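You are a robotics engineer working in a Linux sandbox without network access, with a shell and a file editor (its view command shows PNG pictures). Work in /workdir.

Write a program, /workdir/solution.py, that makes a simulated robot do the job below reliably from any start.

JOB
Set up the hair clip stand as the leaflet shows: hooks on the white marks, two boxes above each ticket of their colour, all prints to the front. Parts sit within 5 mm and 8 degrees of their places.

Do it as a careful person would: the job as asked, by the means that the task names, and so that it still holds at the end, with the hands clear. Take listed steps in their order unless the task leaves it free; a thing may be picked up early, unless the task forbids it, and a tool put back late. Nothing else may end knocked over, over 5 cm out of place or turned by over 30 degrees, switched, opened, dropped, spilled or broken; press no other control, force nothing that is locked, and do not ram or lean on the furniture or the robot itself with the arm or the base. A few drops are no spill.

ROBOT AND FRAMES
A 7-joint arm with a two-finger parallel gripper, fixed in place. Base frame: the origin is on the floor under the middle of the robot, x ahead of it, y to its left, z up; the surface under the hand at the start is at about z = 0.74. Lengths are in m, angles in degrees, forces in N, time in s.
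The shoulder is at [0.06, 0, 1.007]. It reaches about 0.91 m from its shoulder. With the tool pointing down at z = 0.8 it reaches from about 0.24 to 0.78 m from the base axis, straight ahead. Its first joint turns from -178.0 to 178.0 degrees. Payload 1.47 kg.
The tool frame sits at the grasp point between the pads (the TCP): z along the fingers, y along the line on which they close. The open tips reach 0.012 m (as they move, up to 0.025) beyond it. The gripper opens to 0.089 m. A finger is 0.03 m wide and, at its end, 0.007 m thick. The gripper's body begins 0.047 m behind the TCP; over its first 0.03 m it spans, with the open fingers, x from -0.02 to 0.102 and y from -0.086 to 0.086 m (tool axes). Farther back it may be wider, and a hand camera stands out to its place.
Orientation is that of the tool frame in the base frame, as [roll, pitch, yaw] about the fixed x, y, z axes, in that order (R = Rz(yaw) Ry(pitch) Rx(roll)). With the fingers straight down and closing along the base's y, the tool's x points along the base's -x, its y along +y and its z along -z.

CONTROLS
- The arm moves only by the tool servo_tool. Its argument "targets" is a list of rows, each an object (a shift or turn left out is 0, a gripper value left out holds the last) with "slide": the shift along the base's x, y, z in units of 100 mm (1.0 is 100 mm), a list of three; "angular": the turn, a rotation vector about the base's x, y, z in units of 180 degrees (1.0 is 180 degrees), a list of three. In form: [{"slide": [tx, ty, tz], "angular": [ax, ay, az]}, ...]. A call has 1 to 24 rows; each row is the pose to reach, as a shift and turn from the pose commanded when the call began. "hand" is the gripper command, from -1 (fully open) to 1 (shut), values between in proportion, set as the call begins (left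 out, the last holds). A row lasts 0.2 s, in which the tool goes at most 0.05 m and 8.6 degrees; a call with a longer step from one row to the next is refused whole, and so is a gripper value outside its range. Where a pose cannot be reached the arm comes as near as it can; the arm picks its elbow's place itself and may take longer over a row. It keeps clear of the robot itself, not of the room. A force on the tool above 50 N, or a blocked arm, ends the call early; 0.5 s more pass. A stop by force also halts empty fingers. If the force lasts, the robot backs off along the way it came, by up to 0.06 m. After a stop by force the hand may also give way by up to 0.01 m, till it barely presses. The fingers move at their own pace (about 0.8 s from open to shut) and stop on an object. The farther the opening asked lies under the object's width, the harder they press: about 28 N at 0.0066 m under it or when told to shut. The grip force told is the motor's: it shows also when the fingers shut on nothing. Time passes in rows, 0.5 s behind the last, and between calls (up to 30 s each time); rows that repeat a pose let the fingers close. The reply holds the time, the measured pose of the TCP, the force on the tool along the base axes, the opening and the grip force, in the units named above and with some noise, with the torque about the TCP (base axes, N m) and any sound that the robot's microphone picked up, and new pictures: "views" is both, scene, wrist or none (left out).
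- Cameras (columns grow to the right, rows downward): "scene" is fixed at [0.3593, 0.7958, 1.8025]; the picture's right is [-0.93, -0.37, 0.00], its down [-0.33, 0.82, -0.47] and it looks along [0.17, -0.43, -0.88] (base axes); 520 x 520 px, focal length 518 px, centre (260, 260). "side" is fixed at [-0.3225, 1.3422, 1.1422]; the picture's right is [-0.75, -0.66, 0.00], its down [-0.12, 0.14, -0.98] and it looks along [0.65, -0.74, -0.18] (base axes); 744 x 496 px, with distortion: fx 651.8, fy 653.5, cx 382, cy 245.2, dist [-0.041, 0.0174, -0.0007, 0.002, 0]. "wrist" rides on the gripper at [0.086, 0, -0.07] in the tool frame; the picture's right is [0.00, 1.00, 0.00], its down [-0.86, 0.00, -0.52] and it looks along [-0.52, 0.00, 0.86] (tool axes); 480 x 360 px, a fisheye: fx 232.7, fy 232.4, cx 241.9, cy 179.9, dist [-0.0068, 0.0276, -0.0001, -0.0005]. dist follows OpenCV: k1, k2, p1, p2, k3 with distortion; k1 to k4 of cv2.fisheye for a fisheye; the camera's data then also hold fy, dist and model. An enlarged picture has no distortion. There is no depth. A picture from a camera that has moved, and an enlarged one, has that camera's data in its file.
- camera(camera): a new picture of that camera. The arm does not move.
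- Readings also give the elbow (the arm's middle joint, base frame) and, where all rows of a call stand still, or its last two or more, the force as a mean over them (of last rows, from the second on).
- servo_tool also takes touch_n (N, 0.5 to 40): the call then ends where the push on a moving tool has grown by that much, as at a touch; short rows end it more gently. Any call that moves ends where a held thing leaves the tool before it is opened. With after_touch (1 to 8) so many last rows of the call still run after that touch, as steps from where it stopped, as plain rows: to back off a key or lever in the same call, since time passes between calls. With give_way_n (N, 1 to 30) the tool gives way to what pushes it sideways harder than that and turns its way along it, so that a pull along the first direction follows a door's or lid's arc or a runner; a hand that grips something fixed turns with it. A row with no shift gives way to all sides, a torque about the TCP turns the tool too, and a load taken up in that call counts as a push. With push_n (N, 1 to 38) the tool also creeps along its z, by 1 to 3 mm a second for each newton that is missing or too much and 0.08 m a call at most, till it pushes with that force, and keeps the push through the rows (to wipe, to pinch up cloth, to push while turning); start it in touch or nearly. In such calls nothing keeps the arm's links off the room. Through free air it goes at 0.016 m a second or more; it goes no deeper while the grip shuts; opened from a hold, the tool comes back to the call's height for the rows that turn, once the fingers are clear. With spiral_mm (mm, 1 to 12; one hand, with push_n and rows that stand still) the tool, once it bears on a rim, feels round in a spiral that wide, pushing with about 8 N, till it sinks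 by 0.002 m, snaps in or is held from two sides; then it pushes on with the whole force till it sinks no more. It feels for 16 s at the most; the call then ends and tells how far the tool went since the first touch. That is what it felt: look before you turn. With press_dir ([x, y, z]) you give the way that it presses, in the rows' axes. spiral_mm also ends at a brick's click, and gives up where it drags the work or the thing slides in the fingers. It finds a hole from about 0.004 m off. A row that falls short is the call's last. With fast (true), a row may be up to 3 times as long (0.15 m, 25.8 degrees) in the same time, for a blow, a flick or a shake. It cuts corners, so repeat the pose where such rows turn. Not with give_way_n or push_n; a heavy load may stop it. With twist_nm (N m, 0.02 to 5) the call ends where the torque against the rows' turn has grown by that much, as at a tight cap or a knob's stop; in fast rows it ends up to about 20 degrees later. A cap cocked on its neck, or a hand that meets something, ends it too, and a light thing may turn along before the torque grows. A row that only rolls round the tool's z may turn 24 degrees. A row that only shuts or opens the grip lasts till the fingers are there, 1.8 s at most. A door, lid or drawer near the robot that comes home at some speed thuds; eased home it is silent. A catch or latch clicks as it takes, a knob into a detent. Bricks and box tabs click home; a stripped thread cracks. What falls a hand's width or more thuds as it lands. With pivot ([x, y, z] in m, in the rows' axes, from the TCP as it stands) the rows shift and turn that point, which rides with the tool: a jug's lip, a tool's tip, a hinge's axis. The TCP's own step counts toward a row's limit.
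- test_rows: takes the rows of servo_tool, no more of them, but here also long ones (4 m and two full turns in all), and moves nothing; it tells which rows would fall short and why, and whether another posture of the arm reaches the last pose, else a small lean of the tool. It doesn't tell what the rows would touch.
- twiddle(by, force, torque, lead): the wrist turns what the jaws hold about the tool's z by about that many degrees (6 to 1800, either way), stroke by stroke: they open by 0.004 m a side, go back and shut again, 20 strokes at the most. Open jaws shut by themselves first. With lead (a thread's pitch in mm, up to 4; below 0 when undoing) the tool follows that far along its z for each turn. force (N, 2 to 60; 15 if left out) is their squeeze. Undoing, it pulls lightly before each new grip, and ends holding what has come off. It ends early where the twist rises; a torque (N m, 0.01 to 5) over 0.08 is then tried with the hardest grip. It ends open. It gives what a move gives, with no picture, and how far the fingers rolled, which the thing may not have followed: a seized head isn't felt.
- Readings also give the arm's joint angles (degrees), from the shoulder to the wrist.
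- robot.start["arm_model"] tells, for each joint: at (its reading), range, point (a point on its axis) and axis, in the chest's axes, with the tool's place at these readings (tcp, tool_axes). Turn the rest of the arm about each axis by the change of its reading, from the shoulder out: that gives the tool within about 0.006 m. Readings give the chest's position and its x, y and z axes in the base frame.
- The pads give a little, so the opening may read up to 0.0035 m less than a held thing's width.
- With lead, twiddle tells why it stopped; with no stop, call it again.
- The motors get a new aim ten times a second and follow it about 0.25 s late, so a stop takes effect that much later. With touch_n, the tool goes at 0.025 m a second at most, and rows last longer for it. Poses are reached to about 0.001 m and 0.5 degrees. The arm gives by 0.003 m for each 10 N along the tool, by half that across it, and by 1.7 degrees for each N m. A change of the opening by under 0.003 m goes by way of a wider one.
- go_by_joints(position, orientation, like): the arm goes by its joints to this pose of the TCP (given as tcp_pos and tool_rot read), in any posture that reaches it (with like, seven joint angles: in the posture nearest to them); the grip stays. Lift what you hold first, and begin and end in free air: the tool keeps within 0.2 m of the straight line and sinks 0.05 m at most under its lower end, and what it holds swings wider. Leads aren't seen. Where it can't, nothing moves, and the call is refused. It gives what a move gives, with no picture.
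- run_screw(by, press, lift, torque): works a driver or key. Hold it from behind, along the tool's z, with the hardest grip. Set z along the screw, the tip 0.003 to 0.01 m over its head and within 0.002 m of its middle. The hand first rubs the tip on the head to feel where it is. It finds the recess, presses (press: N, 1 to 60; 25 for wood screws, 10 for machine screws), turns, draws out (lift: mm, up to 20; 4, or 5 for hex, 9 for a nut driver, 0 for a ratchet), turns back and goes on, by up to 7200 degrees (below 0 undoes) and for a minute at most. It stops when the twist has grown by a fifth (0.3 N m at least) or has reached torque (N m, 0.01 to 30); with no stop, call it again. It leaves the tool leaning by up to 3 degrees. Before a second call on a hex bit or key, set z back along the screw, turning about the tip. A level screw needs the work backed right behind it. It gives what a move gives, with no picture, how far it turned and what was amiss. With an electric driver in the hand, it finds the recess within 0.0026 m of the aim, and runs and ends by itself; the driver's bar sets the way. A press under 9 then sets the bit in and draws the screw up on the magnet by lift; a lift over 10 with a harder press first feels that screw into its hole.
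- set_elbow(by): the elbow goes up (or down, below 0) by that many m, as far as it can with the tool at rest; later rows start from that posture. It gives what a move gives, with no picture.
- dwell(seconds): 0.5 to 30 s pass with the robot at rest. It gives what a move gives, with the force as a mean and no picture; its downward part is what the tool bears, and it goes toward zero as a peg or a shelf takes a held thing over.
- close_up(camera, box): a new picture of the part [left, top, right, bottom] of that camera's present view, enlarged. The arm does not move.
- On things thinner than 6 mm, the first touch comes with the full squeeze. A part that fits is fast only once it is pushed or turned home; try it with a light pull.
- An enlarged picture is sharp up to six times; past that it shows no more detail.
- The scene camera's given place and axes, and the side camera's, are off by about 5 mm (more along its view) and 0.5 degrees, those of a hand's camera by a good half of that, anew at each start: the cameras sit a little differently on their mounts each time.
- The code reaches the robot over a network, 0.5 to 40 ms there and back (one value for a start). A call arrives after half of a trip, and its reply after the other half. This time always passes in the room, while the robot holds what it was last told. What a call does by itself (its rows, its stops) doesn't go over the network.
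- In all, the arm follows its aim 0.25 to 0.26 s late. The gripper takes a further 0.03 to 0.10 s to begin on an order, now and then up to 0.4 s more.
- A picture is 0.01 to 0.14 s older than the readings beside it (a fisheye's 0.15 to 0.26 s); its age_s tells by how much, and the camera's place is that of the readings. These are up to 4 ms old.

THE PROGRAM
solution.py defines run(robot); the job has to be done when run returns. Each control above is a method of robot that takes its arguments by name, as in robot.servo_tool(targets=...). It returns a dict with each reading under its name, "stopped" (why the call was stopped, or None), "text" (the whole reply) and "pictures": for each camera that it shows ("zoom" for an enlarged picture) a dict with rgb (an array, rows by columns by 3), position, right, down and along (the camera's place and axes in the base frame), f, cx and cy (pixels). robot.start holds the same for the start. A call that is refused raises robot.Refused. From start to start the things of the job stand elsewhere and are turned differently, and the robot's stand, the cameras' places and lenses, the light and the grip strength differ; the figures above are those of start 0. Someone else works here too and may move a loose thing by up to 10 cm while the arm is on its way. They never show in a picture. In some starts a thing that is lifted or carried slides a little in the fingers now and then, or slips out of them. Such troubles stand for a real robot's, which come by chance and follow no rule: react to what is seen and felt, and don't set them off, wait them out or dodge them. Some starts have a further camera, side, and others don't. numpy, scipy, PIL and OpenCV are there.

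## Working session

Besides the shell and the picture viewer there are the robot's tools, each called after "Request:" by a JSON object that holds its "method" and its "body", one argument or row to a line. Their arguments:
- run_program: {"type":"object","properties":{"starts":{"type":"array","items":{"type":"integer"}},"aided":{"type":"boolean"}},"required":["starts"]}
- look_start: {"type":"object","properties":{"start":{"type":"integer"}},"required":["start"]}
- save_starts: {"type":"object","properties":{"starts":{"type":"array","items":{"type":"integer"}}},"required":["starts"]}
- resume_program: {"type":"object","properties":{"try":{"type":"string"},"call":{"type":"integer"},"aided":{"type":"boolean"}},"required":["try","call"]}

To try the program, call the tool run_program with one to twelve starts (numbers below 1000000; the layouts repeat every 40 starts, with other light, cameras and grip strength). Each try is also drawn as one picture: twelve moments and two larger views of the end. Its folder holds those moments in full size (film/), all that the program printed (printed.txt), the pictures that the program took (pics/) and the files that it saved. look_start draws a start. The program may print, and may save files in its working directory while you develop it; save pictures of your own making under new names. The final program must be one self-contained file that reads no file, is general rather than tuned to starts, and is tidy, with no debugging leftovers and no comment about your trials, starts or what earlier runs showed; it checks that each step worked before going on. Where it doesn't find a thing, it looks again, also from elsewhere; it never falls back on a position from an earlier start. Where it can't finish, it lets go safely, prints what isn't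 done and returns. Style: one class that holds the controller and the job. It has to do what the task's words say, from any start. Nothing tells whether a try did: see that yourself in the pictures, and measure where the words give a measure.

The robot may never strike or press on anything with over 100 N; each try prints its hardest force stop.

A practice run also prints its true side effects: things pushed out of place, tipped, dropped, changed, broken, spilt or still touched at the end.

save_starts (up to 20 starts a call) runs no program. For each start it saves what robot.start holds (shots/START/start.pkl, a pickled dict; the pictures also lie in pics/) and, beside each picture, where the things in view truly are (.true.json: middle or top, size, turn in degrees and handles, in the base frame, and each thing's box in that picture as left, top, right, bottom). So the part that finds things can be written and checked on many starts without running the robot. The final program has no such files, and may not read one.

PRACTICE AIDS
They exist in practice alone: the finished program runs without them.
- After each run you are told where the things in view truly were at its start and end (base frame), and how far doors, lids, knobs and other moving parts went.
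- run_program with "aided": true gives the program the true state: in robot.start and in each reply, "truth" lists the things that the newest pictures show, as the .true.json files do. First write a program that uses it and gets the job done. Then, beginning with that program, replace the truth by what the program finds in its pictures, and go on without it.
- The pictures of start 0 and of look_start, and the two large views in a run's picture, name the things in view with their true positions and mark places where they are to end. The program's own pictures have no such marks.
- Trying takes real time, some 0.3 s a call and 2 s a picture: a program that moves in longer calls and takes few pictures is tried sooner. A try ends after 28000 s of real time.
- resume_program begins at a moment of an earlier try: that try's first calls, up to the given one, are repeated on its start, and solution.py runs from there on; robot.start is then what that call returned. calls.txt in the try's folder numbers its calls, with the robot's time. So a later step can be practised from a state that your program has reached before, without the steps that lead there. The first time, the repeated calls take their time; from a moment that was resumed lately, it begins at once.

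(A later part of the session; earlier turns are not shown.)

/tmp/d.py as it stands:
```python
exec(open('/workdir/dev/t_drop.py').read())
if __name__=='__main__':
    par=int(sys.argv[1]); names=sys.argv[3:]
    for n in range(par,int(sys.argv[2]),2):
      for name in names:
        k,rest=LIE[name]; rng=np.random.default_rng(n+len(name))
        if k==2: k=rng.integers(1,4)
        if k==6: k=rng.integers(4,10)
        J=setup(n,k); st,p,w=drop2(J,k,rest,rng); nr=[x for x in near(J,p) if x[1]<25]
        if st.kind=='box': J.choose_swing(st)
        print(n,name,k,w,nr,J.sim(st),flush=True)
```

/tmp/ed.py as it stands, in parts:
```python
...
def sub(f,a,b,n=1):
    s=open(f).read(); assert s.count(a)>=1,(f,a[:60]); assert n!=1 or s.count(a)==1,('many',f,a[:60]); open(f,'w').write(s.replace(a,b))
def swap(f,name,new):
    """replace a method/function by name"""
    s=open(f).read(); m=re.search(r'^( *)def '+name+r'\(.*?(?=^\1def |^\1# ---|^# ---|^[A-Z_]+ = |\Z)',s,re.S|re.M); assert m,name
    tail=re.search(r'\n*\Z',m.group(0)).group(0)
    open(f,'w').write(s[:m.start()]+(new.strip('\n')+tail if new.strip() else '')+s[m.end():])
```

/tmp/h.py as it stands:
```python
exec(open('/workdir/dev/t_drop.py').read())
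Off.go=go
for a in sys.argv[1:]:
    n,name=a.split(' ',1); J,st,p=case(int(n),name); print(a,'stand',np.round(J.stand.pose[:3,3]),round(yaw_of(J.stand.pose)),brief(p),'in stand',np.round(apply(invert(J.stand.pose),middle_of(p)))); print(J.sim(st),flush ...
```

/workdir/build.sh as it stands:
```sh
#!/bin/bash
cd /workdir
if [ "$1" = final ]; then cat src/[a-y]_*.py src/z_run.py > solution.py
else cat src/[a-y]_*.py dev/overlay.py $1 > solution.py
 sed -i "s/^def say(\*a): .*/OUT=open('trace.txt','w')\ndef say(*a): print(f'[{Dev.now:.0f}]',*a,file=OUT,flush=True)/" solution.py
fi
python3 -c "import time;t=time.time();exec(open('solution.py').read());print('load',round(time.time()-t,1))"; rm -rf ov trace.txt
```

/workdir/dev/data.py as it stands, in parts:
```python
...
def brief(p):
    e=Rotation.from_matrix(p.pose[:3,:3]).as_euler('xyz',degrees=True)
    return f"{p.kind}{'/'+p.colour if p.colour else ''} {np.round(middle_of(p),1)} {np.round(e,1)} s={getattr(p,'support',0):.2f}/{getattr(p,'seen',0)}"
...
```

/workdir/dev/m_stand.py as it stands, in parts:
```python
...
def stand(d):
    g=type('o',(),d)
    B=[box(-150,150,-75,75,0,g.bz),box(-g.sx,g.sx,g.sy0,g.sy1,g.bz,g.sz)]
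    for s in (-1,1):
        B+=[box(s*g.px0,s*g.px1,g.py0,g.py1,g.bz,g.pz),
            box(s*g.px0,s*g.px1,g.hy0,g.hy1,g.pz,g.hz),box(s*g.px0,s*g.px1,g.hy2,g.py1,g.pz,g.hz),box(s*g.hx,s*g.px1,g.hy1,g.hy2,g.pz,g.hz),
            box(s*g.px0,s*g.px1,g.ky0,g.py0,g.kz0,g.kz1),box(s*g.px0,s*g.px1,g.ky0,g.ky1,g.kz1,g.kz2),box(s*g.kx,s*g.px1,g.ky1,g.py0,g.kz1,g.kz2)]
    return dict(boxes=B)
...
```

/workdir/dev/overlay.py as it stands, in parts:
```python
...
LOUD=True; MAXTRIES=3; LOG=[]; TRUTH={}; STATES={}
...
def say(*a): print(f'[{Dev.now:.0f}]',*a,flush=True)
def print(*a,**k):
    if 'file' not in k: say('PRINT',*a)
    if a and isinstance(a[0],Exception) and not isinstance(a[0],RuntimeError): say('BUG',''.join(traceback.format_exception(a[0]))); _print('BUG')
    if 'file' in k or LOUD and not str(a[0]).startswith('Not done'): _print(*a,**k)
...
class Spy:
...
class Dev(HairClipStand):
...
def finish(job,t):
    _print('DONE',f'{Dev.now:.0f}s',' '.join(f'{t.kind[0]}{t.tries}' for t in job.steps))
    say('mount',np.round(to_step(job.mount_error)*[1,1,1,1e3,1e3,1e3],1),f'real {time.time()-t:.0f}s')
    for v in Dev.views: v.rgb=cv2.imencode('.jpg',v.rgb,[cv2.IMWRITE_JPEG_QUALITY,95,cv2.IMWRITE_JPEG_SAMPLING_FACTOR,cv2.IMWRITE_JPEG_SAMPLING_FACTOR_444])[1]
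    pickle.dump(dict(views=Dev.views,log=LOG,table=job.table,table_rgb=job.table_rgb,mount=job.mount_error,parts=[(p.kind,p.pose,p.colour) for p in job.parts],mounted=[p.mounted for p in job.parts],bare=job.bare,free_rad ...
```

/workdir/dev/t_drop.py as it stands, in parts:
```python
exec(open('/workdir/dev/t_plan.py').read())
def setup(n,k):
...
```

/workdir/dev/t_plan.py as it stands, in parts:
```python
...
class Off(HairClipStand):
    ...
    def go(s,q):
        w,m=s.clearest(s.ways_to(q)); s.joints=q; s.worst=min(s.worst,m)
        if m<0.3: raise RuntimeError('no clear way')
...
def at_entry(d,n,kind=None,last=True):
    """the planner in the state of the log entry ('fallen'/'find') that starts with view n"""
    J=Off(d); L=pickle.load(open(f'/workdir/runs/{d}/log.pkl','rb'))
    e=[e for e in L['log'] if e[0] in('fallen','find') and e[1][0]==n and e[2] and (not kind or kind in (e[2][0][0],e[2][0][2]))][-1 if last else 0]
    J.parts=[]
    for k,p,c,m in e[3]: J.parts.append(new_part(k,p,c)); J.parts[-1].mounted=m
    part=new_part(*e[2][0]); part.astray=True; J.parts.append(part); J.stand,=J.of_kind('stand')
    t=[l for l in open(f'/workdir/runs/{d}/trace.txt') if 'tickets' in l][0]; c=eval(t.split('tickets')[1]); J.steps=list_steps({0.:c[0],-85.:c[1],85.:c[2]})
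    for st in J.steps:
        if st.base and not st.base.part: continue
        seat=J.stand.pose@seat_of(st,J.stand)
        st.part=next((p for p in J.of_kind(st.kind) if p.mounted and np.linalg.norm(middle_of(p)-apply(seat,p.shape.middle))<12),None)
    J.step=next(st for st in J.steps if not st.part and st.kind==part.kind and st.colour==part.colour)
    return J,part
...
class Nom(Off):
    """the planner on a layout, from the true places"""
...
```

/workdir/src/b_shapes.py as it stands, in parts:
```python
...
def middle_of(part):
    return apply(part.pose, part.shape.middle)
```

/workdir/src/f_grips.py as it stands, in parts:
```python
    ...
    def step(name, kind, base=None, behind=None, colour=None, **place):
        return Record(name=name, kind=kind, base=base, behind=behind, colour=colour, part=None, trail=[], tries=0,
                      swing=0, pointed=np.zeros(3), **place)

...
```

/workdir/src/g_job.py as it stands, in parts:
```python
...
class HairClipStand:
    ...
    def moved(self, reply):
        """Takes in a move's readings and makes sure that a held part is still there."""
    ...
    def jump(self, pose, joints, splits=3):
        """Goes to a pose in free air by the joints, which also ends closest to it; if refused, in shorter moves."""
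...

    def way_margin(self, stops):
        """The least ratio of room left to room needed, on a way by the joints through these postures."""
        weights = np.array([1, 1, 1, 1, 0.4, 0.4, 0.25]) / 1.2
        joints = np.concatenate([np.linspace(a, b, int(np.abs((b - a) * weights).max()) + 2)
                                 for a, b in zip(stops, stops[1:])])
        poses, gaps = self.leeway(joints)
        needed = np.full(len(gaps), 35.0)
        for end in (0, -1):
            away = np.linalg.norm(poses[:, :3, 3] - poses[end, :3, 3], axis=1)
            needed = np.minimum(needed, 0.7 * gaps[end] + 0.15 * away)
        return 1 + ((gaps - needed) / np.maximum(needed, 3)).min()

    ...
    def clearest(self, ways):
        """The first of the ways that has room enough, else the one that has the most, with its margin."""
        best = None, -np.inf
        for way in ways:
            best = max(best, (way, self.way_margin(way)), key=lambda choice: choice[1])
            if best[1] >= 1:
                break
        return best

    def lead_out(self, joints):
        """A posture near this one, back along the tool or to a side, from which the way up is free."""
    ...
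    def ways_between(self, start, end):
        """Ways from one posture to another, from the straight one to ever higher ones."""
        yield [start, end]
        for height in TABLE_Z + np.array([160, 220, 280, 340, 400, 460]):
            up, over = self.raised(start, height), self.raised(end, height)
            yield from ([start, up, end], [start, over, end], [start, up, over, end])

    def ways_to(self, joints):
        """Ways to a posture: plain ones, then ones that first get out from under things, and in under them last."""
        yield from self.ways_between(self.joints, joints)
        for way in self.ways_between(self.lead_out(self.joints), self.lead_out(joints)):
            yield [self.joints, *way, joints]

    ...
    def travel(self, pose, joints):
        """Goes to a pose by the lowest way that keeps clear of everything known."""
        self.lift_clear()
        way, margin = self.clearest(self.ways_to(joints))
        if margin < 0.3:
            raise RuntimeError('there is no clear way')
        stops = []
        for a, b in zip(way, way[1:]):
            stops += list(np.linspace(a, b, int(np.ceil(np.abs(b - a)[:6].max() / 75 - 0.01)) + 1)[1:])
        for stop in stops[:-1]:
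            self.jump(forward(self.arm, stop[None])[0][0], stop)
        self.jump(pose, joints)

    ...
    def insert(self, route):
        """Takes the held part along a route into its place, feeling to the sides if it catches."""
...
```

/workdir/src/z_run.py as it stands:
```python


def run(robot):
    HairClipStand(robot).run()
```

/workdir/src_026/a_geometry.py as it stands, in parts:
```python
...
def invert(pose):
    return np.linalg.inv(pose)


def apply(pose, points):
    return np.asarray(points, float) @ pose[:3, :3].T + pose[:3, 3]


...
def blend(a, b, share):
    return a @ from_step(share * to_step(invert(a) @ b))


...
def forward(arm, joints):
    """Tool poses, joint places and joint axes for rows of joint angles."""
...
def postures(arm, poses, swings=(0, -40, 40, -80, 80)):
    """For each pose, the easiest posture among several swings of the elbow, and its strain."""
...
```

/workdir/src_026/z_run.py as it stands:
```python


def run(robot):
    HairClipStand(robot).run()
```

```bash
cd /workdir; cat > /tmp/e.py <<'EOF'
exec(open('/workdir/dev/ed.py').read())
G='/workdir/src/g_job.py'
sub(G,'''    def way_margin(self, stops):
        """The least ratio of room left to room needed, on a way by the joints through these postures."""''','''    def margins_along(self, stops):
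        """About the ratio of room left to room needed, all along a way by the joints through these postures."""''')
sub(G,"return 1 + ((gaps - needed) / np.maximum(needed, 3)).min()","return 1 + (gaps - needed) / np.maximum(needed, 3)")
sub(G,"(way, self.way_margin(way))","(way, self.margins_along(way).min())")
swap(G,'ways_to','''
    def bent(self, way):
        """The way with twice the stops, moved about at random wherever that leaves it more room."""
        way, random, least = np.array(way), np.random.default_rng(0), np.inf
        trial = way = np.insert(way, range(1, len(way)), (way[1:] + way[:-1]) / 2, axis=0)
        low, high = np.maximum(self.arm.limits[:, 0] + 8, [-180] * 3 + [30] + [-180] * 3), self.arm.limits[:, 1] - 8
        for _ in range(400):
            margins = self.margins_along(trial)
            cost = (np.maximum(0, 1 - margins) ** 2).sum() + len(margins) / 200
            if cost < least:
                way, least = trial, cost
                if margins.min() > 0.7:
                    break
            trial, (first, last) = way.copy(), np.sort(random.integers(1, len(way) - 1, 2))
            change = random.normal(size=7) * random.choice([0, 0, 2, 5, 15], 7)
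            trial[first:last + 1] = np.clip(trial[first:last + 1] + change, low, high)
        return way

    def way_to(self, joints):
        """A way to a posture and its margin: a plain one, else one that leads out from under things, or a bent one."""
        ways = list(self.ways_between(self.joints, joints))
        way, margin = self.clearest(ways)
        if margin < 1:
            inner = self.ways_between(self.lead_out(self.joints), self.lead_out(joints))
            ways += [[self.joints, *stops, joints] for stops in inner]
            way, margin = self.clearest([way, *ways[len(ways) // 2:]])
        for plain in (way, ways[-1]):
            if margin < 0.5:
                way, margin = self.clearest([way, self.bent(plain)])
        return way, margin
''')
sub(G,"way, margin = self.clearest(self.ways_to(joints))","way, margin = self.way_to(joints)")
sub('/workdir/dev/t_plan.py',"w,m=s.clearest(s.ways_to(q))","w,m=s.way_to(q)")
sub('/workdir/dev/t_drop.py',"w,m=s.clearest(s.ways_to(q))","w,m=s.way_to(q)")
sub('/workdir/dev/x_drop.py',"s.clearest(s.ways_to(q))","s.way_to(q)")
EOF
python3 /tmp/e.py;  export OMP_NUM_THREADS=1 OPENBLAS_NUM_THREADS=1; (python3 /tmp/h.py '2 box back up' '36 box front up' '36 box back up' '38 box back up' '19 bar flat' > /tmp/h0.txt &) ; python3 /tmp/h.py '7 bar flat' '25 bar flat' '10 bar flat'; sleep 10; cat /tmp/h0.txt; python3 -c "
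exec(open('dev/t_plan.py').read()); print(Nom(0).arm.limits)"
```

```text
7 bar flat stand [605. 298. 740.] -6 bar [538.8 415.9 744. ] [90.   0.   4.6] s=0.00/0 in stand [-78. 110.   4.]
ok [14.9] m0.57 9s
25 bar flat stand [568. 306. 740.] 83 bar [384.7 394.8 744. ] [90.   0.  40.5] s=0.00/0 in stand [ 66. 193.   4.]
ok [10.9] m0.55 7s
10 bar flat stand [424. 149. 740.] 104 bar [395.1 357.5 744. ] [90.   0.  37.3] s=0.00/0 in stand [209. -22.   4.]
  held bar m -0.35 gaps [ 2.5 -3.8 40.  40.  26.1 26.1]
      [45. 39.  0. 94. -0. 47.  8.] [487. 427. 777.] [ 0.  0. -1.]
      [49. 46.  0. 79. -0. 54. 11.] [487. 487. 787.] [ 0.  0. -1.]
      [49. 38.  0. 65. -0. 77. 11.] [487. 487. 960.] [ 0.  0. -1.]
      [  17.    9.    0.  108.   -0.   64. -110.] [550. 151. 960.] [ 0.  0. -1.]
      [  17.   19.    0.  117.   -0.   44. -110.] [550. 151. 827.] [ 0.  0. -1.]
      [  17.   19.    0.  117.   -0.   44. -110.] [550. 151. 827.] [ 0.  0. -1.]
FAIL no clear way [20.1] m1.14 46s
2 box back up stand [ 517. -317.  740.] 55 box/orange [ 558.8 -279.4  758. ] [90.   0.  66.4] s=0.00/0 in stand [ 55. -13.  18.]
ok [-50.0, 9.0, 11.1, 3.3] m0.77 15s
36 box front up stand [668.  34. 740.] -177 box/pink [679.7  28.2 758. ] [ -90.     0.  -160.1] s=0.00/0 in stand [-11.   6.  18.]
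ok [-25.0, 9.4, 2.6] m0.68 9s
36 box back up stand [668.  34. 740.] -177 box/pink [664.3  47.2 758. ] [  90.     0.  -168.5] s=0.00/0 in stand [  3. -13.  18.]
ok [-25.0, 11.2, 7.5, 2.6] m0.77 11s
38 box back up stand [469. 275. 740.] -112 box/purple [421.4 188.7 758. ] [ 90.  -0. -75.] s=0.00/0 in stand [ 98. -12.  18.]
ok [14.7, 1.0] m0.74 6s
19 bar flat stand [524. 199. 740.] 158 bar [517.4 303.7 744. ] [ 90.    0.  158.1] s=0.00/0 in stand [ 45. -95.   4.]
ok [-25.0, 13.0] m0.57 11s
[[-175.  175.]
 [-116.  118.]
 [-175.  175.]
 [  -3.  181.]
 [-175.  175.]
 [ -95.  178.]
 [-175.  175.]]
```

```bash
cd /workdir; export OMP_NUM_THREADS=1 OPENBLAS_NUM_THREADS=1
for p in 0 1; do (timeout 560 python3 /tmp/d.py $p 40 'hook side' 'hook down' 'sign face up' > /tmp/d$p.txt 2>&1 &) ; done
for f in runs/0[12]*_start*/trace.txt; do grep -B3 -H 'slipped out' $f | cut -c1-150 | sed 's/runs\///;s/\/trace.txt//' ; done | grep -v '^--' | tail -75; sleep 550;  cat /tmp/d0.txt /tmp/d1.txt | grep -c ' ok '; grep -hv ' ok ' /tmp/d0.txt /tmp/d1.txt; tail -qn1 /tmp/d0.txt /tmp/d1.txt
```

```text
020_start25-[168]   stopped: stopped in row 11: the held thing left the tool; t [0.5, 0.7, -0.1] at [0.5804, 0.2412, 1.0658] call 89
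020_start25-[168]    heard: thud
020_start25:[168] PRINT the bar slipped out of the fingers
020_start5-[454]   TRUTH new hair clip box [0.454, 0.422, 0.748] -157.0 90
020_start5-[456]   stopped: the held thing left the tool; the commanded pose i [0.9, 0.9, 0.4] at [0.4738, 0.4102, 0.9018] call 317
020_start5-[456]    heard: thud
020_start5:[456] PRINT the box slipped out of the fingers
020_start5-[560]   TRUTH new hair clip box [0.489, 0.433, 0.79] 136.0 0
020_start5-[563]   stopped: the held thing left the tool; the commanded pose i [0.0, -0.4, 0.9] at [0.4774, 0.3825, 1.0104] call 377
020_start5-[563]    heard: thud
020_start5:[563] PRINT the box slipped out of the fingers
021_start10-[103]   trim [-0.2  1.9 -0.3] [ 0.3 -0.6 -0.7]
021_start10-[104]   grip 7.9 F [0.0, -0.3, -0.7]
021_start10-[106] DROP bar stage 0 0.03 at [412. -76. 128.]
021_start10:[109] PRINT the bar slipped out of the fingers
021_start15-[102]   fit stand [502.6 283.1 850. ] [  -0.1   -0.2 -163.4] s=0.74/171 d [ 0.1 -0.3 -0. ] [ 0.  -0.   0.1] v [21] ERR [ 0.
021_start15-[103] DROP bar stage 1 0.44 at [ -7.  17. 302.]
021_start15-[103]   TRUTH new hook bar [0.526, 0.327, 0.761] -152.0 0
021_start15:[105] PRINT the bar slipped out of the fingers
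021_start15-[206]   grip 15.6 F [-0.5, 1.1, -0.6]
021_start15-[209] DROP hook stage 0 0.49 at [   9. -114.  221.]
021_start15-[209]   TRUTH new bar hook [0.405, 0.382, 0.748] -83.0 11
021_start15:[212] PRINT the hook slipped out of the fingers
021_start15-[287]   grip 15.6 F [0.6, 1.7, 0.2]
021_start15-[291] DROP hook stage 0 0.45 at [  -7. -149.  204.]
021_start15-[291]   TRUTH new bar hook [0.551, 0.403, 0.769] -145.0 163
021_start15:[294] PRINT the hook slipped out of the fingers
021_start15-[554]   fit stand [501.4 283.  850. ] [  -0.1   -0.2 -163.4] s=0.68/326 d [ 0.7  0.1 -0. ] [ 0.  -0.   0.1] v [116] ERR [ 1
021_start15-[555] DROP box stage 1 0.07 at [ -2. -98. 246.]
021_start15-[555]   TRUTH new hair clip box [0.362, 0.375, 0.768] 167.0 90
021_start15:[558] PRINT the box slipped out of the fingers
021_start15-[719] DROP box stage 0 0.70 at [-68.  51. 357.]
021_start15-[719]   TRUTH new hair clip box [0.511, 0.178, 0.753] 7.0 101
021_start15-[719]   TRUTH new bar hook [0.418, 0.269, 0.898] -163.0 4
021_start15:[723] PRINT the box slipped out of the fingers
021_start15-[883]   fit stand [501.7 283.4 850. ] [  -0.1   -0.2 -163.4] s=0.78/335 d [-0.1  0.  -0. ] [ 0. -0.  0.] v [174] ERR [ 1.1 
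021_start15-[885] DROP box stage 1 0.96 at [ 83. -99. 132.]
021_start15-[885]   TRUTH new hair clip box [0.446, 0.43, 0.749] 129.0 90
021_start15:[888] PRINT the box slipped out of the fingers
021_start15-[1016]   grip 54.8 F [0.2, -1.1, 0.0]
021_start15-[1022] DROP box stage 0 0.47 at [-65.  62. 297.]
021_start15-[1022]   TRUTH new hair clip box [0.563, 0.263, 0.8] 109.0 0
021_start15:[1025] PRINT the box slipped out of the fingers
024_start21-[94]   trim [-0.1 -0.4 -1. ] [ 0.6  0.6 -0.1]
024_start21-[94]   TRUTH new hook bar [0.521, 0.71, 0.751] 153.0 30
024_start21-[95]   grip 8.0 F [-0.6, 0.3, 3.0]
024_start21:[97] PRINT the bar slipped out of the fingers
024_start26-[520]   grip 3.8 F [-0.2, -0.2, 1.0]
024_start26-[520]   TRUTH new header sign [0.605, -0.428, 0.753] -154.0 110
024_start26-[523]   stopped: stopped in row 6: the held thing left the tool; th [1.2, 0.6, 0.5] at [0.6199, -0.4655, 0.8683] call 355
024_start26:[523] PRINT the sign slipped out of the fingers
024_start28-[92]   grip 8.2 F [-0.4, 0.7, 1.3]
024_start28-[92]   TRUTH new hook bar [0.461, 0.788, 0.744] -15.0 90
024_start28-[93]   stopped: stopped in row 4: the held thing left the tool; th [-0.7, 0.3, 1.2] at [0.3748, 0.7704, 0.8043] call 50
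024_start28:[93] PRINT the bar slipped out of the fingers
025_start21-[95]   slide free end-goal [-0.3 -0.1  0.2] F [-0.3 -0.2 -0.4] T [ 0.    0.02 -0.01]
025_start21-[95]   TRUTH new hook bar [0.52, 0.708, 0.75] 153.0 38
025_start21-[96]   grip 8.1 F [0.1, -0.3, 0.9]
025_start21:[98] PRINT the bar slipped out of the fingers
026_start29-[88]   slide free end-goal [ 0.3 -0.4  0. ] F [ 0.2  0.7 -0.8] T [-0.02  0.02  0.02]
026_start29-[89]   grip 8.0 F [-0.1, 0.3, 0.6]
026_start29-[89]   TRUTH new hook bar [0.272, 0.447, 0.744] -87.0 90
026_start29:[91] PRINT the bar slipped out of the fingers
026_start32-[139]   trim [-1.1 -0.2 -0.1] [ 0.4 -0.2 -0.1]
026_start32-[140]   grip 15.8 F [-0.3, 1.0, 0.0]
026_start32-[142]   stopped: stopped in row 5: the held thing left the tool; th [0.1, -0.1, -0.3] at [0.4212, 0.4702, 0.8645] call 89
026_start32:[142] PRINT the hook slipped out of the fingers
026_start32-[182]   trim [1.2 2.  1.6] [-0.4  0.   0.2]
026_start32-[183]   grip 15.5 F [0.3, -0.2, 0.0]
026_start32-[183]   TRUTH new bar hook [0.4, 0.432, 0.767] -26.0 38
026_start32:[185] PRINT the hook slipped out of the fingers
026_start32-[467]   TRUTH new hair clip box [0.51, -0.027, 0.748] 77.0 90
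026_start32-[470]   stopped: the held thing left the tool; the commanded pose i [-0.9, 1.1, -1.5] at [0.6159, 0.1192, 1.0884] call 312
026_start32-[470]    heard: thud
026_start32:[470] PRINT the box slipped out of the fingers
107
0 hook down 2 u0.3 [('stand', 3), ('hook', 10), ('hook holder', 6)] FAIL no drag [] m9.00 1s
0 sign face up 10 u1.0 base [('stand', 0)] FAIL no drag [] m9.00 1s
4 hook side 3 u0.9 base [('stand', 0)] FAIL no drag [] m9.00 5s
16 sign face up 10 u1.0 base [('stand', 0)] FAIL no clear way [-50.0, 22.0] m0.24 10s
30 hook down 3 u0.0 [('hook holder', 0)] FAIL no grip [15.8, 14.4, 9.4, 9.4, 9.4] m0.68 23s
30 sign face up 10 u0.8 base [('stand', 0)] FAIL no clear way [-115.0] m-0.13 11s
38 sign face up 10 u0.8 base [('stand', 0)] FAIL no clear way [-50.0] m-0.12 8s
1 sign face up 10 u1.0 base [('stand', 0)] FAIL no drag [] m9.00 1s
3 sign face up 10 u0.7 base [('stand', 0), ('carton', 7)] FAIL no drag [] m9.00 1s
7 sign face up 10 u1.0 base [('stand', 0)] FAIL no drag [] m9.00 2s
11 sign face up 10 u0.7 base [('stand', 0), ('leaflet', 1)] FAIL no clear way [14.9] m-2.16 7s
35 sign face up 10 u0.7 base [('stand', 0), ('carton', 9)] FAIL no clear way [12.6] m0.27 6s
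39 sign face up 10 u0.9 base [('stand', 0)] FAIL no clear way [-50.0] m-0.08 6s
38 sign face up 10 u0.8 base [('stand', 0)] FAIL no clear way [-50.0] m-0.12 8s
39 sign face up 10 u0.9 base [('stand', 0)] FAIL no clear way [-50.0] m-0.08 6s
```

```bash
cd /workdir; cat /tmp/d0.txt /tmp/d1.txt | grep -c ' ok '; grep -n "def way_to\|def bent" src/g_job.py; pgrep -af python | head
```

```text
107
157:    def bent(self, way):
174:    def way_to(self, joints):
```

```bash
cd /workdir; cat > dev/x_drop.py <<'EOF'

# ---- practice only: let parts fall on purpose, to try the recovery
class Dropper(Dev):
    KINDS={'bar':0.7,'hook':0.9,'box':1,'sign':1}; KEEP=(0,1,4,7,10)
    def survey(s,*a):
        super().survey(*a)
        if s.KEEP:
            bar,hook,sign=s.steps[0],s.steps[4].base,s.steps[-1]
            s.steps=[t for t in s.steps if (t in (bar,hook,sign) or t.base is hook) and t.kind in s.KINDS]
    def mount(s,step):
        if not hasattr(s,'rng'): s.rng=np.random.default_rng(int(abs(s.robot.start['tcp_pos'][1])*1e4+abs(s.stand.pose[0,3]))+SEED)
        p=s.KINDS[step.kind]*{1:1,2:0.2}.get(step.tries,0)
        s.when=s.rng.choice([-1,0,1],p=[0.45,0.45,0.1]) if s.rng.random()<p else None
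        s.stage=None; s.lifting=False
        super().mount(step)
    def bring(s,step):
        s.stage=0
        try: super().bring(step)
        finally: s.stage=None
    def let_fall(s,*note):
        say('DROP',s.held.kind,*note,'at',np.round(apply(invert(s.stand.pose),middle_of(s.held))))
        s.when=None
        s.robot.servo_tool(targets=[{}]*4,hand=float(np.clip(1-(s.held_width+16)/44.5,-1,1)))
        s.moved(s.robot.servo_tool(targets=[{}],hand=1.0))
    def lift_for(s,part):
        s.lifting=True; return super().lift_for(part)
    def slide(s,poses,touch=None,**k):
        if getattr(s,'when',None)==-1 and s.held and s.lifting and k.get('pace')==12:
            u=s.rng.uniform(0.4,1); super().slide([blend(s.aim,poses[0],u)],pace=12)
            say('DROP',s.held.kind,'lift',f'{u:.2f}'); s.when=None
            s.robot.servo_tool(targets=[{}]*3,hand=float(np.clip(1-(s.held_width+16)/44.5,-1,1)))
            s.robot.servo_tool(targets=[{'slide':[0,0,0.15]},{'slide':[0,0,0.3]}]); s.moved(s.robot.servo_tool(targets=[{}],hand=1.0))
        return super().slide(poses,touch,**k)
    def travel(s,pose,q):
        if getattr(s,'stage',None) is not None and s.held:
            if s.stage==s.when:
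                s.margins=[]; way,_=s.way_to(q); way=np.array(way)
                t=np.r_[0,np.cumsum(np.abs(np.diff(way,axis=0)).max(1)+1e-3)]; u=s.rng.uniform(0,t[-1])
                at=np.array([np.interp(u,t,c) for c in way.T])
                for w in list(way[1:][t[1:]<u])+[at]: s.jump(forward(s.arm,w[None])[0][0],w)
                s.let_fall('stage',s.stage,f'{u/t[-1]:.2f}')
            s.stage+=1
        super().travel(pose,q)
    def drag(s,part): say('== DRAG',brief(part)); super().drag(part)
    def next_step(s):
        for st in s.steps:
            if not st.part and (st.tries>=4 or (st.base and st.base.tries>=6 and not st.base.part)) and st.tries<6:
                say('GAVE UP',st.name); _print('GAVE UP',st.name); st.tries=6
        steps=s.steps; s.steps=[st for st in steps if st.part or st.tries<6]
        try: return super().next_step()
        finally: s.steps=steps
MAXTRIES=9; SEED=0; LOUD=False
def run(robot):
    t=time.time(); job=Dev.job=Dropper(Spy(robot))
    try: job.run()
    except Exception: say(traceback.format_exc()); _print('CRASH',traceback.format_exc()[-200:])
    finish(job,t)
EOF
./build.sh dev/x_drop.py; cat dev/ins.py
```

```text
"""python3 dev/ins.py RUNDIR : compact story of a run."""
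import sys,re
for l in open(sys.argv[1]+'/trace.txt'):
    l=l.rstrip()
    if 'inspect v' in l:
        t=l.split()[0]; parts=l.split('stand')[1][5:].split('|')
        print(t,'insp',l.split('inspect v')[1].split()[0],' '.join(p.split()[0][0]+p.split()[1] for p in parts if p.split()))
    elif re.search('SWING|BUG|DROP|GAVE|split|PRINT|ADJUST|REGRIP|fallen|heard|Trace|Error',l): print(l[:170])
    elif 'plan cost' in l: print('     ',l[:75])
    elif '== hover' in l: print(l[:80])
```

Request:
{"method": "run_program", "body": {
  "starts": [2,7,20,24],
  "aided": true
}}

```text
start 2: the program ran to its end; ended at 2195 s after 1095 calls; force stops 0; side effects: none; picture: runs/028_start2/film.png
truly, at the start (base frame, m): peg stand middle [0.517, -0.317, 0.85], turned 55.0 degrees; hook bar middle [0.512, -0.042, 0.751], turned 53.0 degrees; header sign middle [0.132, -0.568, 0.775], turned 119.0 degrees; bar hook middle [0.623, -0.087, 0.773], turned -36.0 degrees; hair clip box middle [0.195, -0.432, 0.794], turned -140.0 degrees; hair clip box middle [0.28, -0.533, 0.794], turned -140.0 degrees; bar hook middle [0.667, -0.119, 0.773], turned -36.0 degrees; hair clip box middle [0.167, -0.399, 0.794], turned -140.0 degrees; hair clip box middle [0.252, -0.5, 0.794], turned -140.0 degrees; bar hook middle [0.712, -0.151, 0.773], turned -36.0 degrees; hair clip box middle [0.223, -0.466, 0.794], turned -140.0 degrees; hair clip box middle [0.309, -0.567, 0.794], turned -140.0 degrees; hook holder middle [0.685, -0.095, 0.762], turned -36.0 degrees
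truly, at the end (base frame, m): peg stand middle [0.517, -0.317, 0.85], turned 55.0 degrees; hook bar middle [0.492, -0.299, 0.901], turned 55.0 degrees; header sign middle [0.29, -0.479, 0.773], turned 57.0 degrees; bar hook middle [0.622, -0.087, 0.773], turned -36.0 degrees; hair clip box middle [0.197, -0.463, 0.794], turned -135.0 degrees; hair clip box middle [0.291, -0.559, 0.795], turned -135.0 degrees; bar hook middle [0.524, -0.324, 0.898], turned 55.0 degrees; hair clip box middle [0.177, -0.422, 0.796], turned -135.0 degrees; hair clip box middle [0.523, -0.322, 0.853], turned 56.0 degrees; bar hook middle [0.712, -0.152, 0.773], turned -36.0 degrees; hair clip box middle [0.225, -0.494, 0.795], turned -135.0 degrees; hair clip box middle [0.321, -0.589, 0.794], turned -135.0 degrees; slotted carton middle [0.243, -0.51, 0.756], turned -135.0 degrees
truly, parts that move: stapler arm turns from 0 (shut) to 9 (open) degrees: -0 at the start, -0 to -0 on the way, -0 at the end
GAVE UP front purple box
GAVE UP sign
DONE 2194s b2 h3 b2 b6 s6

start 7: the program ran to its end; ended at 3165 s after 1475 calls; force stops 0; side effects: none; picture: runs/028_start7/film.png
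truly, at the start (base frame, m): peg stand middle [0.605, 0.298, 0.85], turned -6.0 degrees; hook bar middle [0.411, 0.615, 0.751], turned 2.0 degrees; header sign middle [0.469, -0.149, 0.775], turned -171.0 degrees; bar hook middle [0.376, 0.507, 0.773], turned -28.0 degrees; hair clip box middle [0.49, 0.011, 0.794], turned -99.0 degrees; hair clip box middle [0.62, -0.011, 0.794], turned -99.0 degrees; bar hook middle [0.425, 0.482, 0.773], turned -28.0 degrees; hair clip box middle [0.446, 0.018, 0.794], turned -99.0 degrees; hair clip box middle [0.577, -0.003, 0.794], turned -99.0 degrees; bar hook middle [0.473, 0.456, 0.773], turned -28.0 degrees; hair clip box middle [0.533, 0.004, 0.794], turned -99.0 degrees; hair clip box middle [0.663, -0.018, 0.794], turned -99.0 degrees; hook holder middle [0.439, 0.509, 0.762], turned -28.0 degrees
truly, at the end (base frame, m): peg stand middle [0.605, 0.298, 0.85], turned -6.0 degrees; hook bar middle [0.607, 0.328, 0.901], turned -6.0 degrees; header sign middle [0.469, 0.307, 0.871], turned 87.0 degrees; bar hook middle [0.376, 0.507, 0.773], turned -28.0 degrees; hair clip box middle [0.492, 0.011, 0.795], turned -99.0 degrees; hair clip box middle [0.62, -0.01, 0.794], turned -99.0 degrees; bar hook middle [0.424, 0.481, 0.773], turned -28.0 degrees; hair clip box middle [0.47, 0.013, 0.81], turned -99.0 degrees; hair clip box middle [0.604, 0.29, 0.853], turned -7.0 degrees; bar hook middle [0.603, 0.288, 0.898], turned -6.0 degrees; hair clip box middle [0.533, 0.004, 0.794], turned -99.0 degrees; hair clip box middle [0.663, -0.018, 0.794], turned -99.0 degrees; slotted carton middle [0.555, 0.001, 0.756], turned -99.0 degrees; hook holder middle [0.438, 0.508, 0.762], turned -28.0 degrees
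truly, parts that move: stapler arm turns from 0 (shut) to 9 (open) degrees: -0 at the start, -0 to -0 on the way, -0 at the end
GAVE UP front purple box
GAVE UP sign
DONE 3164s b1 h2 b3 b6 s6

start 20: the program ran to its end; ended at 1234 s after 678 calls; force stops 0; side effects: none; picture: runs/028_start20/film.png
truly, at the start (base frame, m): peg stand middle [0.481, 0.221, 0.85], turned 86.0 degrees; hook bar middle [0.421, 0.612, 0.755], turned 2.0 degrees; header sign middle [0.461, -0.23, 0.775], turned -173.0 degrees; bar hook middle [0.395, 0.466, 0.773], turned -7.0 degrees; hair clip box middle [0.358, -0.124, 0.794], turned -72.0 degrees; hair clip box middle [0.484, -0.084, 0.794], turned -72.0 degrees; bar hook middle [0.449, 0.46, 0.773], turned -7.0 degrees; hair clip box middle [0.316, -0.138, 0.794], turned -72.0 degrees; hair clip box middle [0.442, -0.097, 0.794], turned -72.0 degrees; bar hook middle [0.504, 0.454, 0.773], turned -7.0 degrees; hair clip box middle [0.4, -0.111, 0.794], turned -72.0 degrees; hair clip box middle [0.526, -0.07, 0.794], turned -72.0 degrees
truly, at the end (base frame, m): peg stand middle [0.481, 0.221, 0.85], turned 86.0 degrees; hook bar middle [0.451, 0.223, 0.901], turned 86.0 degrees; header sign middle [0.461, -0.234, 0.762], turned -133.0 degrees; bar hook middle [0.393, 0.465, 0.773], turned -7.0 degrees; hair clip box middle [0.357, -0.125, 0.794], turned -72.0 degrees; hair clip box middle [0.483, -0.084, 0.794], turned -72.0 degrees; bar hook middle [0.448, 0.458, 0.773], turned -7.0 degrees; hair clip box middle [0.513, 0.219, 0.854], turned 87.0 degrees; hair clip box middle [0.488, 0.22, 0.853], turned 86.0 degrees; bar hook middle [0.492, 0.22, 0.898], turned 86.0 degrees; hair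 clip box middle [0.399, -0.111, 0.794], turned -72.0 degrees; hair clip box middle [0.525, -0.07, 0.794], turned -72.0 degrees; hook holder middle [0.452, 0.488, 0.762], turned -7.0 degrees
GAVE UP sign
DONE 1234s b2 h2 b2 b2 s6

start 24: the program ran to its end; ended at 617 s after 345 calls; force stops 0; side effects: none; picture: runs/028_start24/film.png
truly, at the start (base frame, m): peg stand middle [0.519, 0.114, 0.85], turned 170.0 degrees; hook bar middle [0.509, 0.58, 0.755], turned 2.0 degrees; header sign middle [0.593, -0.213, 0.775], turned 157.0 degrees; bar hook middle [0.402, 0.371, 0.773], turned -8.0 degrees; hair clip box middle [0.55, -0.08, 0.794], turned -85.0 degrees; hair clip box middle [0.681, -0.069, 0.794], turned -85.0 degrees; bar hook middle [0.457, 0.364, 0.773], turned -8.0 degrees; hair clip box middle [0.506, -0.083, 0.794], turned -85.0 degrees; hair clip box middle [0.637, -0.073, 0.794], turned -85.0 degrees; bar hook middle [0.511, 0.356, 0.773], turned -8.0 degrees; hair clip box middle [0.593, -0.076, 0.794], turned -85.0 degrees; hair clip box middle [0.725, -0.065, 0.794], turned -85.0 degrees; hook holder middle [0.461, 0.394, 0.762], turned -8.0 degrees
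truly, at the end (base frame, m): peg stand middle [0.519, 0.114, 0.85], turned 170.0 degrees; hook bar middle [0.514, 0.084, 0.901], turned -10.0 degrees; header sign middle [0.51, 0.06, 0.971], turned 170.0 degrees; bar hook middle [0.402, 0.373, 0.774], turned -8.0 degrees; hair clip box middle [0.55, -0.08, 0.794], turned -85.0 degrees; hair clip box middle [0.681, -0.069, 0.794], turned -85.0 degrees; bar hook middle [0.597, 0.313, 0.751], turned -79.0 degrees; hair clip box middle [0.506, -0.082, 0.794], turned -85.0 degrees; hair clip box middle [0.637, -0.073, 0.794], turned -85.0 degrees; bar hook middle [0.506, 0.358, 0.773], turned -8.0 degrees; hair clip box middle [0.594, -0.076, 0.794], turned -85.0 degrees; hair clip box middle [0.725, -0.065, 0.794], turned -85.0 degrees; slotted carton middle [0.615, -0.074, 0.756], turned -85.0 degrees; hook holder middle [0.461, 0.396, 0.762], turned -8.0 degrees
GAVE UP hook over the purple ticket
GAVE UP rear purple box
GAVE UP front purple box
DONE 617s b2 h6 b6 b6 s2
```

```bash
cd /workdir; for s in 24 20; do echo "#### $s"; python3 dev/ins.py runs/028_start$s | cut -c1-150; done
```

```text
#### 24
[86] == hover bar [507.3 580.6 755.1] [  -0.1    0.  -178.3] s=0.81/1267 call 42
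      [96] plan cost 2.5 [ 3.  0. 26.] [-0.17  0.   -0.98] [56. 57.  0. 53. -9. 6
[106] DROP bar lift 0.67
[109] PRINT the bar slipped out of the fingers
[124] insp 21 
[133] == hover bar [507.4 577.9 752.7] [   7.5   -0.3 -178.1] s=0.87/500 call 72
      [142] plan cost 6.8 [ 3.  3. 28.] [-0.17 -0.14 -0.98] [55. 56.  0. 55. -8. 
[175] insp 34 b-0.0
[175] == hover hook [455.7 363.8 774.7] [-0.3 -0.7 -8.2] s=0.76/365 call 101
      [183] plan cost 4.6 [-0.  0. 11.] [ 0.  0. -1.] [  45.   25.    0.  102.   
[193] DROP hook stage 0 0.43 at [  58. -145.  206.]
[195] PRINT the hook slipped out of the fingers
[209] insp 42 b-0.0
[221] == hover hook [595.5 312.  749.1] [ 11.8   4.1 101.7] s=0.70/313 call 131
[233] PRINT the hook is not where it was
[247] insp 53 b0.1
[262] == hover hook [596.4 312.6 749.3] [  8.    2.7 102.4] s=0.69/366 call 152
      [273] plan cost 3.2 [-0.  0. 11.] [ 0.  0. -1.] [ 31.  38.   0.  83.   0.  
[278] PRINT the fingers met something beside the hook
[291] insp 64 b0.1
[306] == hover hook [596.3 312.4 749.5] [  8.2   4.  102.5] s=0.74/371 call 178
      [316] plan cost 3.3 [-0.  0. 11.] [ 0.  0. -1.] [ 32.  39.   0.  81.  -1.  
[319] PRINT the fingers met something beside the hook
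[332] insp 75 b0.0
[332] GAVE UP hook over the purple ticket
[332] GAVE UP rear purple box
[332] GAVE UP front purple box
[332] == hover sign [ 592.5 -213.5  774.6] [ -0.   -0.1 157.4] s=0.99/191 call 1
      [340] plan cost 0.4 [-0.  0. 54.] [ 0.  0. -1.] [-22.  26.   0. 100.   0.  
[350] DROP sign stage 0 0.35 at [-128.  295.  209.]
[352] PRINT the sign slipped out of the fingers
[365] insp 83 b-0.1
[380] fallen sign [ 603.5 -172.9  759.1] [-78.4   4.6 -16.2] s=0.95/263 c=0.73 ERR [-1.5 -0.  -0.3] y164 t78 v 89 3
[399] fallen sign [ 603.7 -172.8  759.3] [-78.8   4.7 -16.2] s=0.91/612 c=0.73 ERR [-1.3 -0.2 -0.2] y164 t78 v 89 7
[399] == REGRIP sign [ 603.7 -172.8  759.3] [ 78.8  -4.7 163.8] s=0.91/612
[434] fallen sign [ 675.1 -199.4  742. ] [-90.7   0.2 -14.8] s=0.97/227 c=0.66 ERR [-0.8  0.  -0.6] y165 t90 v 96 3
[457] fallen sign [ 675.  -199.3  742. ] [-90.6   0.1 -14.9] s=0.93/502 c=0.66 ERR [-0.9  0.  -0.5] y165 t90 v 96 7
[457] == REGRIP sign [ 674.9 -199.3  742. ] [ 90.   -0.  165.1] s=0.92/500
[487] fallen sign [ 688.4 -149.1  938.7] [ -5.6 -53.5 -81. ] s=0.56/88 c=0.36 ERR [137.6 -14.3 144. ] y164 t90 v 103 3
[506] fallen sign [ 693.  -183.   741.9] [ 90.1   0.  -15.9] s=0.97/651 c=0.53 ERR [-1.  -0.1  0.3] y164 t90 v 103 7
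[506] == REGRIP sign [ 693. -183.  742.] [ 90.   -0.  164.1] s=0.97/651
[506] == hover sign [ 693. -183.  742.] [ 90.   -0.  164.1] s=0.97/651 call 279
      [519] plan cost 11.9 [ 0. 19. 31.] [-0. -1.  0.] [-16.  46.   0.  74.   0. 
[548] fallen sign [ 588.7 -227.3  762. ] [90.   0.1 43. ] s=0.96/259 c=0.49 ERR [-1.2 -0.  -0.6] y-137 t90 v 112 3
[568] fallen sign [ 588.8 -227.4  761.9] [ -90.    -0.1 -137. ] s=0.91/694 c=0.78 ERR [ 1.2  0.1 -0.5] y-137 t90 v 112 7
[568] == hover sign [ 588.8 -227.4  761.9] [  90.    -0.1 -137. ] s=0.91/694 cal
      [581] plan cost 32.9 [87. 13. 69.] [-0.34 -0.58 -0.74] [-40.  28.   0. 158.
[617] insp 125 b0.1 s-0.1
[617] PRINT Not done: the hook over the purple ticket is not in its place.
[617] PRINT Not done: the rear purple box is not in its place.
[617] PRINT Not done: the front purple box is not in its place.
#### 20
[79] == hover bar [420.3 612.4 753.9] [ 0.2 -0.1  2.2] s=0.85/1156 call 40
      [86] plan cost 2.0 [-3.  0. 26.] [ 0.17  0.   -0.98] [  63.   51.    0.   6
[93] DROP bar lift 0.78
[97] PRINT the bar slipped out of the fingers
[108] insp 21 
[117] == hover bar [420.3 610.6 754.9] [-0.1  0.2  2.3] s=0.92/503 call 67
      [123] plan cost 2.0 [-3.  0. 26.] [ 0.17  0.   -0.98] [  63.   51.    0.   
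[132]   split jump [  60.   45.    5.   45.  -12.   86. -118.] [42. 19.  2. 73. -2. 84. -1.]
[135]   split jump [44. 19.  0. 73. -1. 84. -1.] [ 24.  -8.   0. 101.   9.  82. 117.]
[155] insp 34 b0.4
[155] == hover hook [503.6 453.3 774.6] [-0.1 -0.5 -6.6] s=0.90/344 call 99
      [162] plan cost 4.7 [-0.  0. 11.] [ 0.  0. -1.] [48. 45.  0. 69. -1. 65. 55
[170] DROP hook lift 0.63
[174] PRINT the hook slipped out of the fingers
[188] insp 42 b0.4
[199] fallen hook [503.  451.2 786.2] [10.6 -0.5 -7.1] s=0.79/316 c=0.96 ERR [-0.1  0.2  0.1] y-7 t12 v 48 3
[221] fallen hook [502.8 451.  786.6] [11.  -0.5 -7.1] s=0.78/780 c=0.96 ERR [-0.2  0.1  0.6] y-7 t12 v 48 7
[221] == hover hook [502.8 451.  786.6] [11.  -0.5 -7.1] s=0.78/780 call 141
      [235] plan cost 3.4 [-0.  0. 11.] [ 0.  0. -1.] [  45.   33.    0.   89.   
[266] insp 61 b0.4 h-0.1
[266] == hover box/purple [441.8 -98.5 794.4] [ -0.   0. -72.] s=0.82/439 call 1
      [273] plan cost 1.0 [-0. -3. 67.] [ 0.  0. -1.] [-15.  -7.   0. 141.  -0.  
[281] DROP box lift 0.47
[284] PRINT the box slipped out of the fingers
[296] insp 67 b0.4 h-0.2
[309] == hover box/purple [440.7 -97.  794.4] [ -0.   0. -72.] s=0.72/429 call 1
      [320] plan cost 1.0 [-0. -3. 67.] [ 0.  0. -1.] [-15.  -7.   0. 142.  -0.  
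[351] insp 80 b0.4 h-0.2 b0.5
[351] == hover box/purple [ 314.8 -138.9  794.4] [  0.    0.  -72.3] s=0.83/251 
      [359] plan cost 2.1 [ 0. -9. 66.] [-0.   -0.17 -0.98] [-24. -21.   0. 154. 
[369] DROP box stage 0 0.35 at [-300.   38.  234.]
[372] PRINT the box slipped out of the fingers
[384] insp 86 b0.4 h-0.3 b0.5
[397] fallen box/purple [409.6  17.4 747.4] [  89.7    0.8 -166.4] s=0.89/445 c=0.59 ERR [ 0.5 -0.5 -0.5] y14 t90 v 90 3
[419] fallen box/purple [409.7  17.4 747.6] [  89.9    0.5 -166.3] s=0.90/1082 c=0.63 ERR [ 0.4 -0.4 -0.5] y14 t90 v 90 7
[419] == REGRIP box/purple [409.7  17.3 748. ] [-90.   -0.   13.7] s=0.87/1090
[419] == hover box/purple [409.7  17.3 748. ] [-90.   -0.   13.7] s=0.87/1090 ca
      [433] plan cost 3.7 [ -0. -20.  20.] [0. 1. 0.] [ -2.  -7.   0. 151.  -0.  
[470] fallen box/purple [640.2   8.4 746.8] [ -89.9    0.6 -167.1] s=0.88/555 c=0.88 ERR [0.9 1.2 0.4] y-167 t90 v 99 3
[490] fallen box/purple [640.3   8.3 747.5] [ -90.1   -0.1 -167. ] s=0.87/1296 c=0.88 ERR [0.9 0.5 0.5] y-167 t90 v 99 7
[490] == hover box/purple [640.3   8.3 748. ] [ -90.   -0. -167.] s=0.83/1294 ca
      [503] plan cost 6.9 [ -0. -20.  64.] [ 0.    0.5  -0.87] [ -23.   71.    0.
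[536] insp 112 b0.4 h-0.0 b0.3 b-1.5
[536] == hover sign [ 460.8 -230.9  774.1] [   0.4    0.  -173.2] s=0.99/209 cal
      [542] plan cost 0.4 [-0.  0. 54.] [ 0.  0. -1.] [-30.   7.   0. 128.  -0.  
[553] DROP sign stage 0 0.96 at [-13.  42. 400.]
[555] PRINT the sign slipped out of the fingers
[566] insp 118 b0.4 h-0.2 b0.2 b-1.7
[571] PRINT a move through free air was stopped
[572]    heard: thud
[578] insp 122 b0.4 h-0.1 b0.1 b-1.7
[590] fallen sign [366.6 147.  746.8] [-96.2   0.2  80.7] s=0.89/188 c=0.76 ERR [-0.1  1.2  0.5] y81 t97 v 126 3
[610] fallen sign [366.6 146.8 747.3] [-96.9  -0.3  80.7] s=0.88/513 c=0.82 ERR [-0.2  0.7  0.4] y81 t97 v 126 7
[610] == REGRIP sign [366.6 146.8 747.3] [-96.9  -0.3  80.7] s=0.63/444
[648] fallen sign [362.9 154.7 741.5] [-90.4   0.5  83.2] s=0.93/280 c=0.96 ERR [-0.3  0.5  0.1] y83 t90 v 133 3
[668] fallen sign [362.7 154.6 741.7] [-90.7   0.3  83.2] s=0.91/597 c=0.96 ERR [-0.4  0.3  0.3] y83 t90 v 133 7
[668] == REGRIP sign [362.7 154.6 742. ] [-90.    0.   83.1] s=0.88/597
[702] fallen sign [350.7 175.7 741.9] [-90.5   0.1  83.2] s=0.97/287 c=1.07 ERR [-0.3  0.1  0.3] y83 t90 v 140 3
[724] fallen sign [350.7 175.9 742.1] [-90.8   0.2  83.1] s=0.92/639 c=1.07 ERR [-0.2 -0.1  0.3] y83 t90 v 140 7
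[724] == REGRIP sign [350.7 175.8 742. ] [-90.    0.   83.2] s=0.89/638
[724] == hover sign [350.7 175.8 742. ] [-90.    0.   83.2] s=0.89/638 call 427
      [741] plan cost 12.1 [ -0. -19.  31.] [ 0.  1. -0.] [ 31.  -9.   0. 154.  -
[770] fallen sign [ 461.7 -231.6  761.7] [ -90.3   -0.2 -133. ] s=0.91/296 c=1.16 ERR [0.6 0.3 0.2] y-133 t90 v 149 3
[788] fallen sign [ 461.6 -231.9  761.9] [  90.2   -0.1 -133. ] s=0.86/713 c=1.30 ERR [ 0.9 -0.1 -0.3] y-133 t90 v 149 7
[788] == REGRIP sign [ 461.6 -231.9  761.9] [ -89.8   -0.1 -133. ] s=0.86/713
[788] == hover sign [ 461.6 -231.9  761.9] [ -89.8   -0.1 -133. ] s=0.86/713 cal
      [809] plan cost 16.7 [ 97. -17.  31.] [ 0.5   0.87 -0.  ] [-26.  15.   0. 1
[845] fallen sign [ 460.4 -232.9  761.8] [-90.    0.2  47.2] s=0.89/297 c=1.21 ERR [-1.1  0.2 -0.2] y47 t90 v 158 3
[863] fallen sign [ 460.4 -233.1  761.9] [89.7  0.1 47.2] s=0.88/714 c=1.25 ERR [-1.2 -0.1  0.4] y47 t90 v 158 7
[863] == REGRIP sign [ 460.4 -233.1  761.9] [-90.3   0.1  47.2] s=0.88/714
[863] == hover sign [ 460.4 -233.1  761.9] [-90.3   0.1  47.2] s=0.88/714 call 4
      [877] plan cost 12.6 [-105.  -19.   31.] [ 0.  1. -0.] [-43.   7.   0. 131.
[894] PRINT the sign could not be set right
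[902] insp 167 b0.4 h-0.2 b0.1 b-1.7
[915] fallen sign [ 461.5 -230.9  761.7] [-90.1  -0.1  47.1] s=0.91/272 c=1.24 ERR [-1.   0.3 -0.2] y47 t90 v 171 3
[933] fallen sign [ 461.7 -230.7  761.9] [90.2  0.1 47.1] s=0.88/736 c=1.30 ERR [-0.7 -0.1  0.2] y47 t90 v 171 7
[933] == REGRIP sign [ 461.7 -230.7  761.9] [-89.8   0.1  47.1] s=0.88/736
[933] == hover sign [ 461.7 -230.7  761.9] [-89.8   0.1  47.1] s=0.88/736 call 5
      [947] plan cost 12.6 [-105.  -19.   31.] [ 0.  1. -0.] [-43.   7.   0. 131.
[972] fallen sign [ 460.9 -232.3  761.9] [-90.    0.1  47.2] s=0.92/310 c=1.28 ERR [-0.3  0.1 -0.1] y47 t90 v 180 3
[990] fallen sign [ 460.9 -232.5  762. ] [ -89.8   -0.1 -132.8] s=0.86/729 c=1.31 ERR [ 0.4 -0.   0.3] y47 t90 v 180 7
[990] == REGRIP sign [ 460.9 -232.5  762. ] [-90.2   0.1  47.2] s=0.86/729
[990] == hover sign [ 460.9 -232.5  762. ] [-90.2   0.1  47.2] s=0.86/729 call 5
      [1004] plan cost 10.2 [ -0. -19.  31.] [ 0.  1. -0.] [-30.   9.   0. 128.  
[1027] fallen sign [ 462.3 -232.4  761.7] [ -90.3    0.1 -133. ] s=0.90/298 c=1.14 ERR [ 0.8  0.3 -0.2] y47 t90 v 189 3
[1045] fallen sign [ 462.6 -232.2  761.9] [ -90.    -0.1 -132.9] s=0.86/716 c=1.33 ERR [ 0.4  0.1 -0.1] y47 t90 v 189 7
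[1045] == REGRIP sign [ 462.6 -232.2  761.9] [-90.    0.1  47.1] s=0.86/716
[1045] == hover sign [ 462.6 -232.2  761.9] [-90.    0.1  47.1] s=0.86/716 call 
      [1060] plan cost 16.3 [-97. -17.  31.] [-0.5   0.87 -0.  ] [-26.  15.   0. 
[1093] fallen sign [ 462.1 -234.8  762. ] [ -90.4   -0.1 -132.5] s=0.92/297 c=1.14 ERR [0.6 0.  0.6] y-133 t90 v 198 3
[1112] fallen sign [ 462.1 -234.8  762. ] [  89.7   -0.1 -132.5] s=0.89/741 c=1.29 ERR [ 0.6  0.  -0.6] y-133 t90 v 198 7
[1112] == REGRIP sign [ 462.1 -234.8  762. ] [ -90.3   -0.1 -132.5] s=0.89/741
[1112] == hover sign [ 462.1 -234.8  762. ] [ -90.3   -0.1 -132.5] s=0.89/741 ca
      [1132] plan cost 14.9 [ 97. -13.  31.] [ 0.5   0.87 -0.  ] [-27.  16.   0. 
[1167] fallen sign [ 461.  -234.7  761.8] [-90.    0.   47.2] s=0.92/297 c=1.24 ERR [-1.2  0.2  0.3] y47 t90 v 207 3
[1186] fallen sign [ 461.1 -234.8  762. ] [  90.2   -0.1 -132.8] s=0.86/740 c=1.27 ERR [ 1.2 -0.   0.1] y47 t90 v 207 7
[1186] == REGRIP sign [ 461.1 -234.8  762. ] [-90.2   0.1  47.2] s=0.86/740
[1186] == hover sign [ 461.1 -234.8  762. ] [-90.2   0.1  47.2] s=0.86/740 call 
      [1201] plan cost 15.0 [-97. -13.  31.] [-0.5   0.87 -0.  ] [-27.  16.   0. 
[1222] PRINT the sign could not be set right
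[1234] insp 216 b0.4 h-0.1 b0.1 b-1.6
[1234] GAVE UP sign
[1234] PRINT Not done: the sign is not in its place.
```

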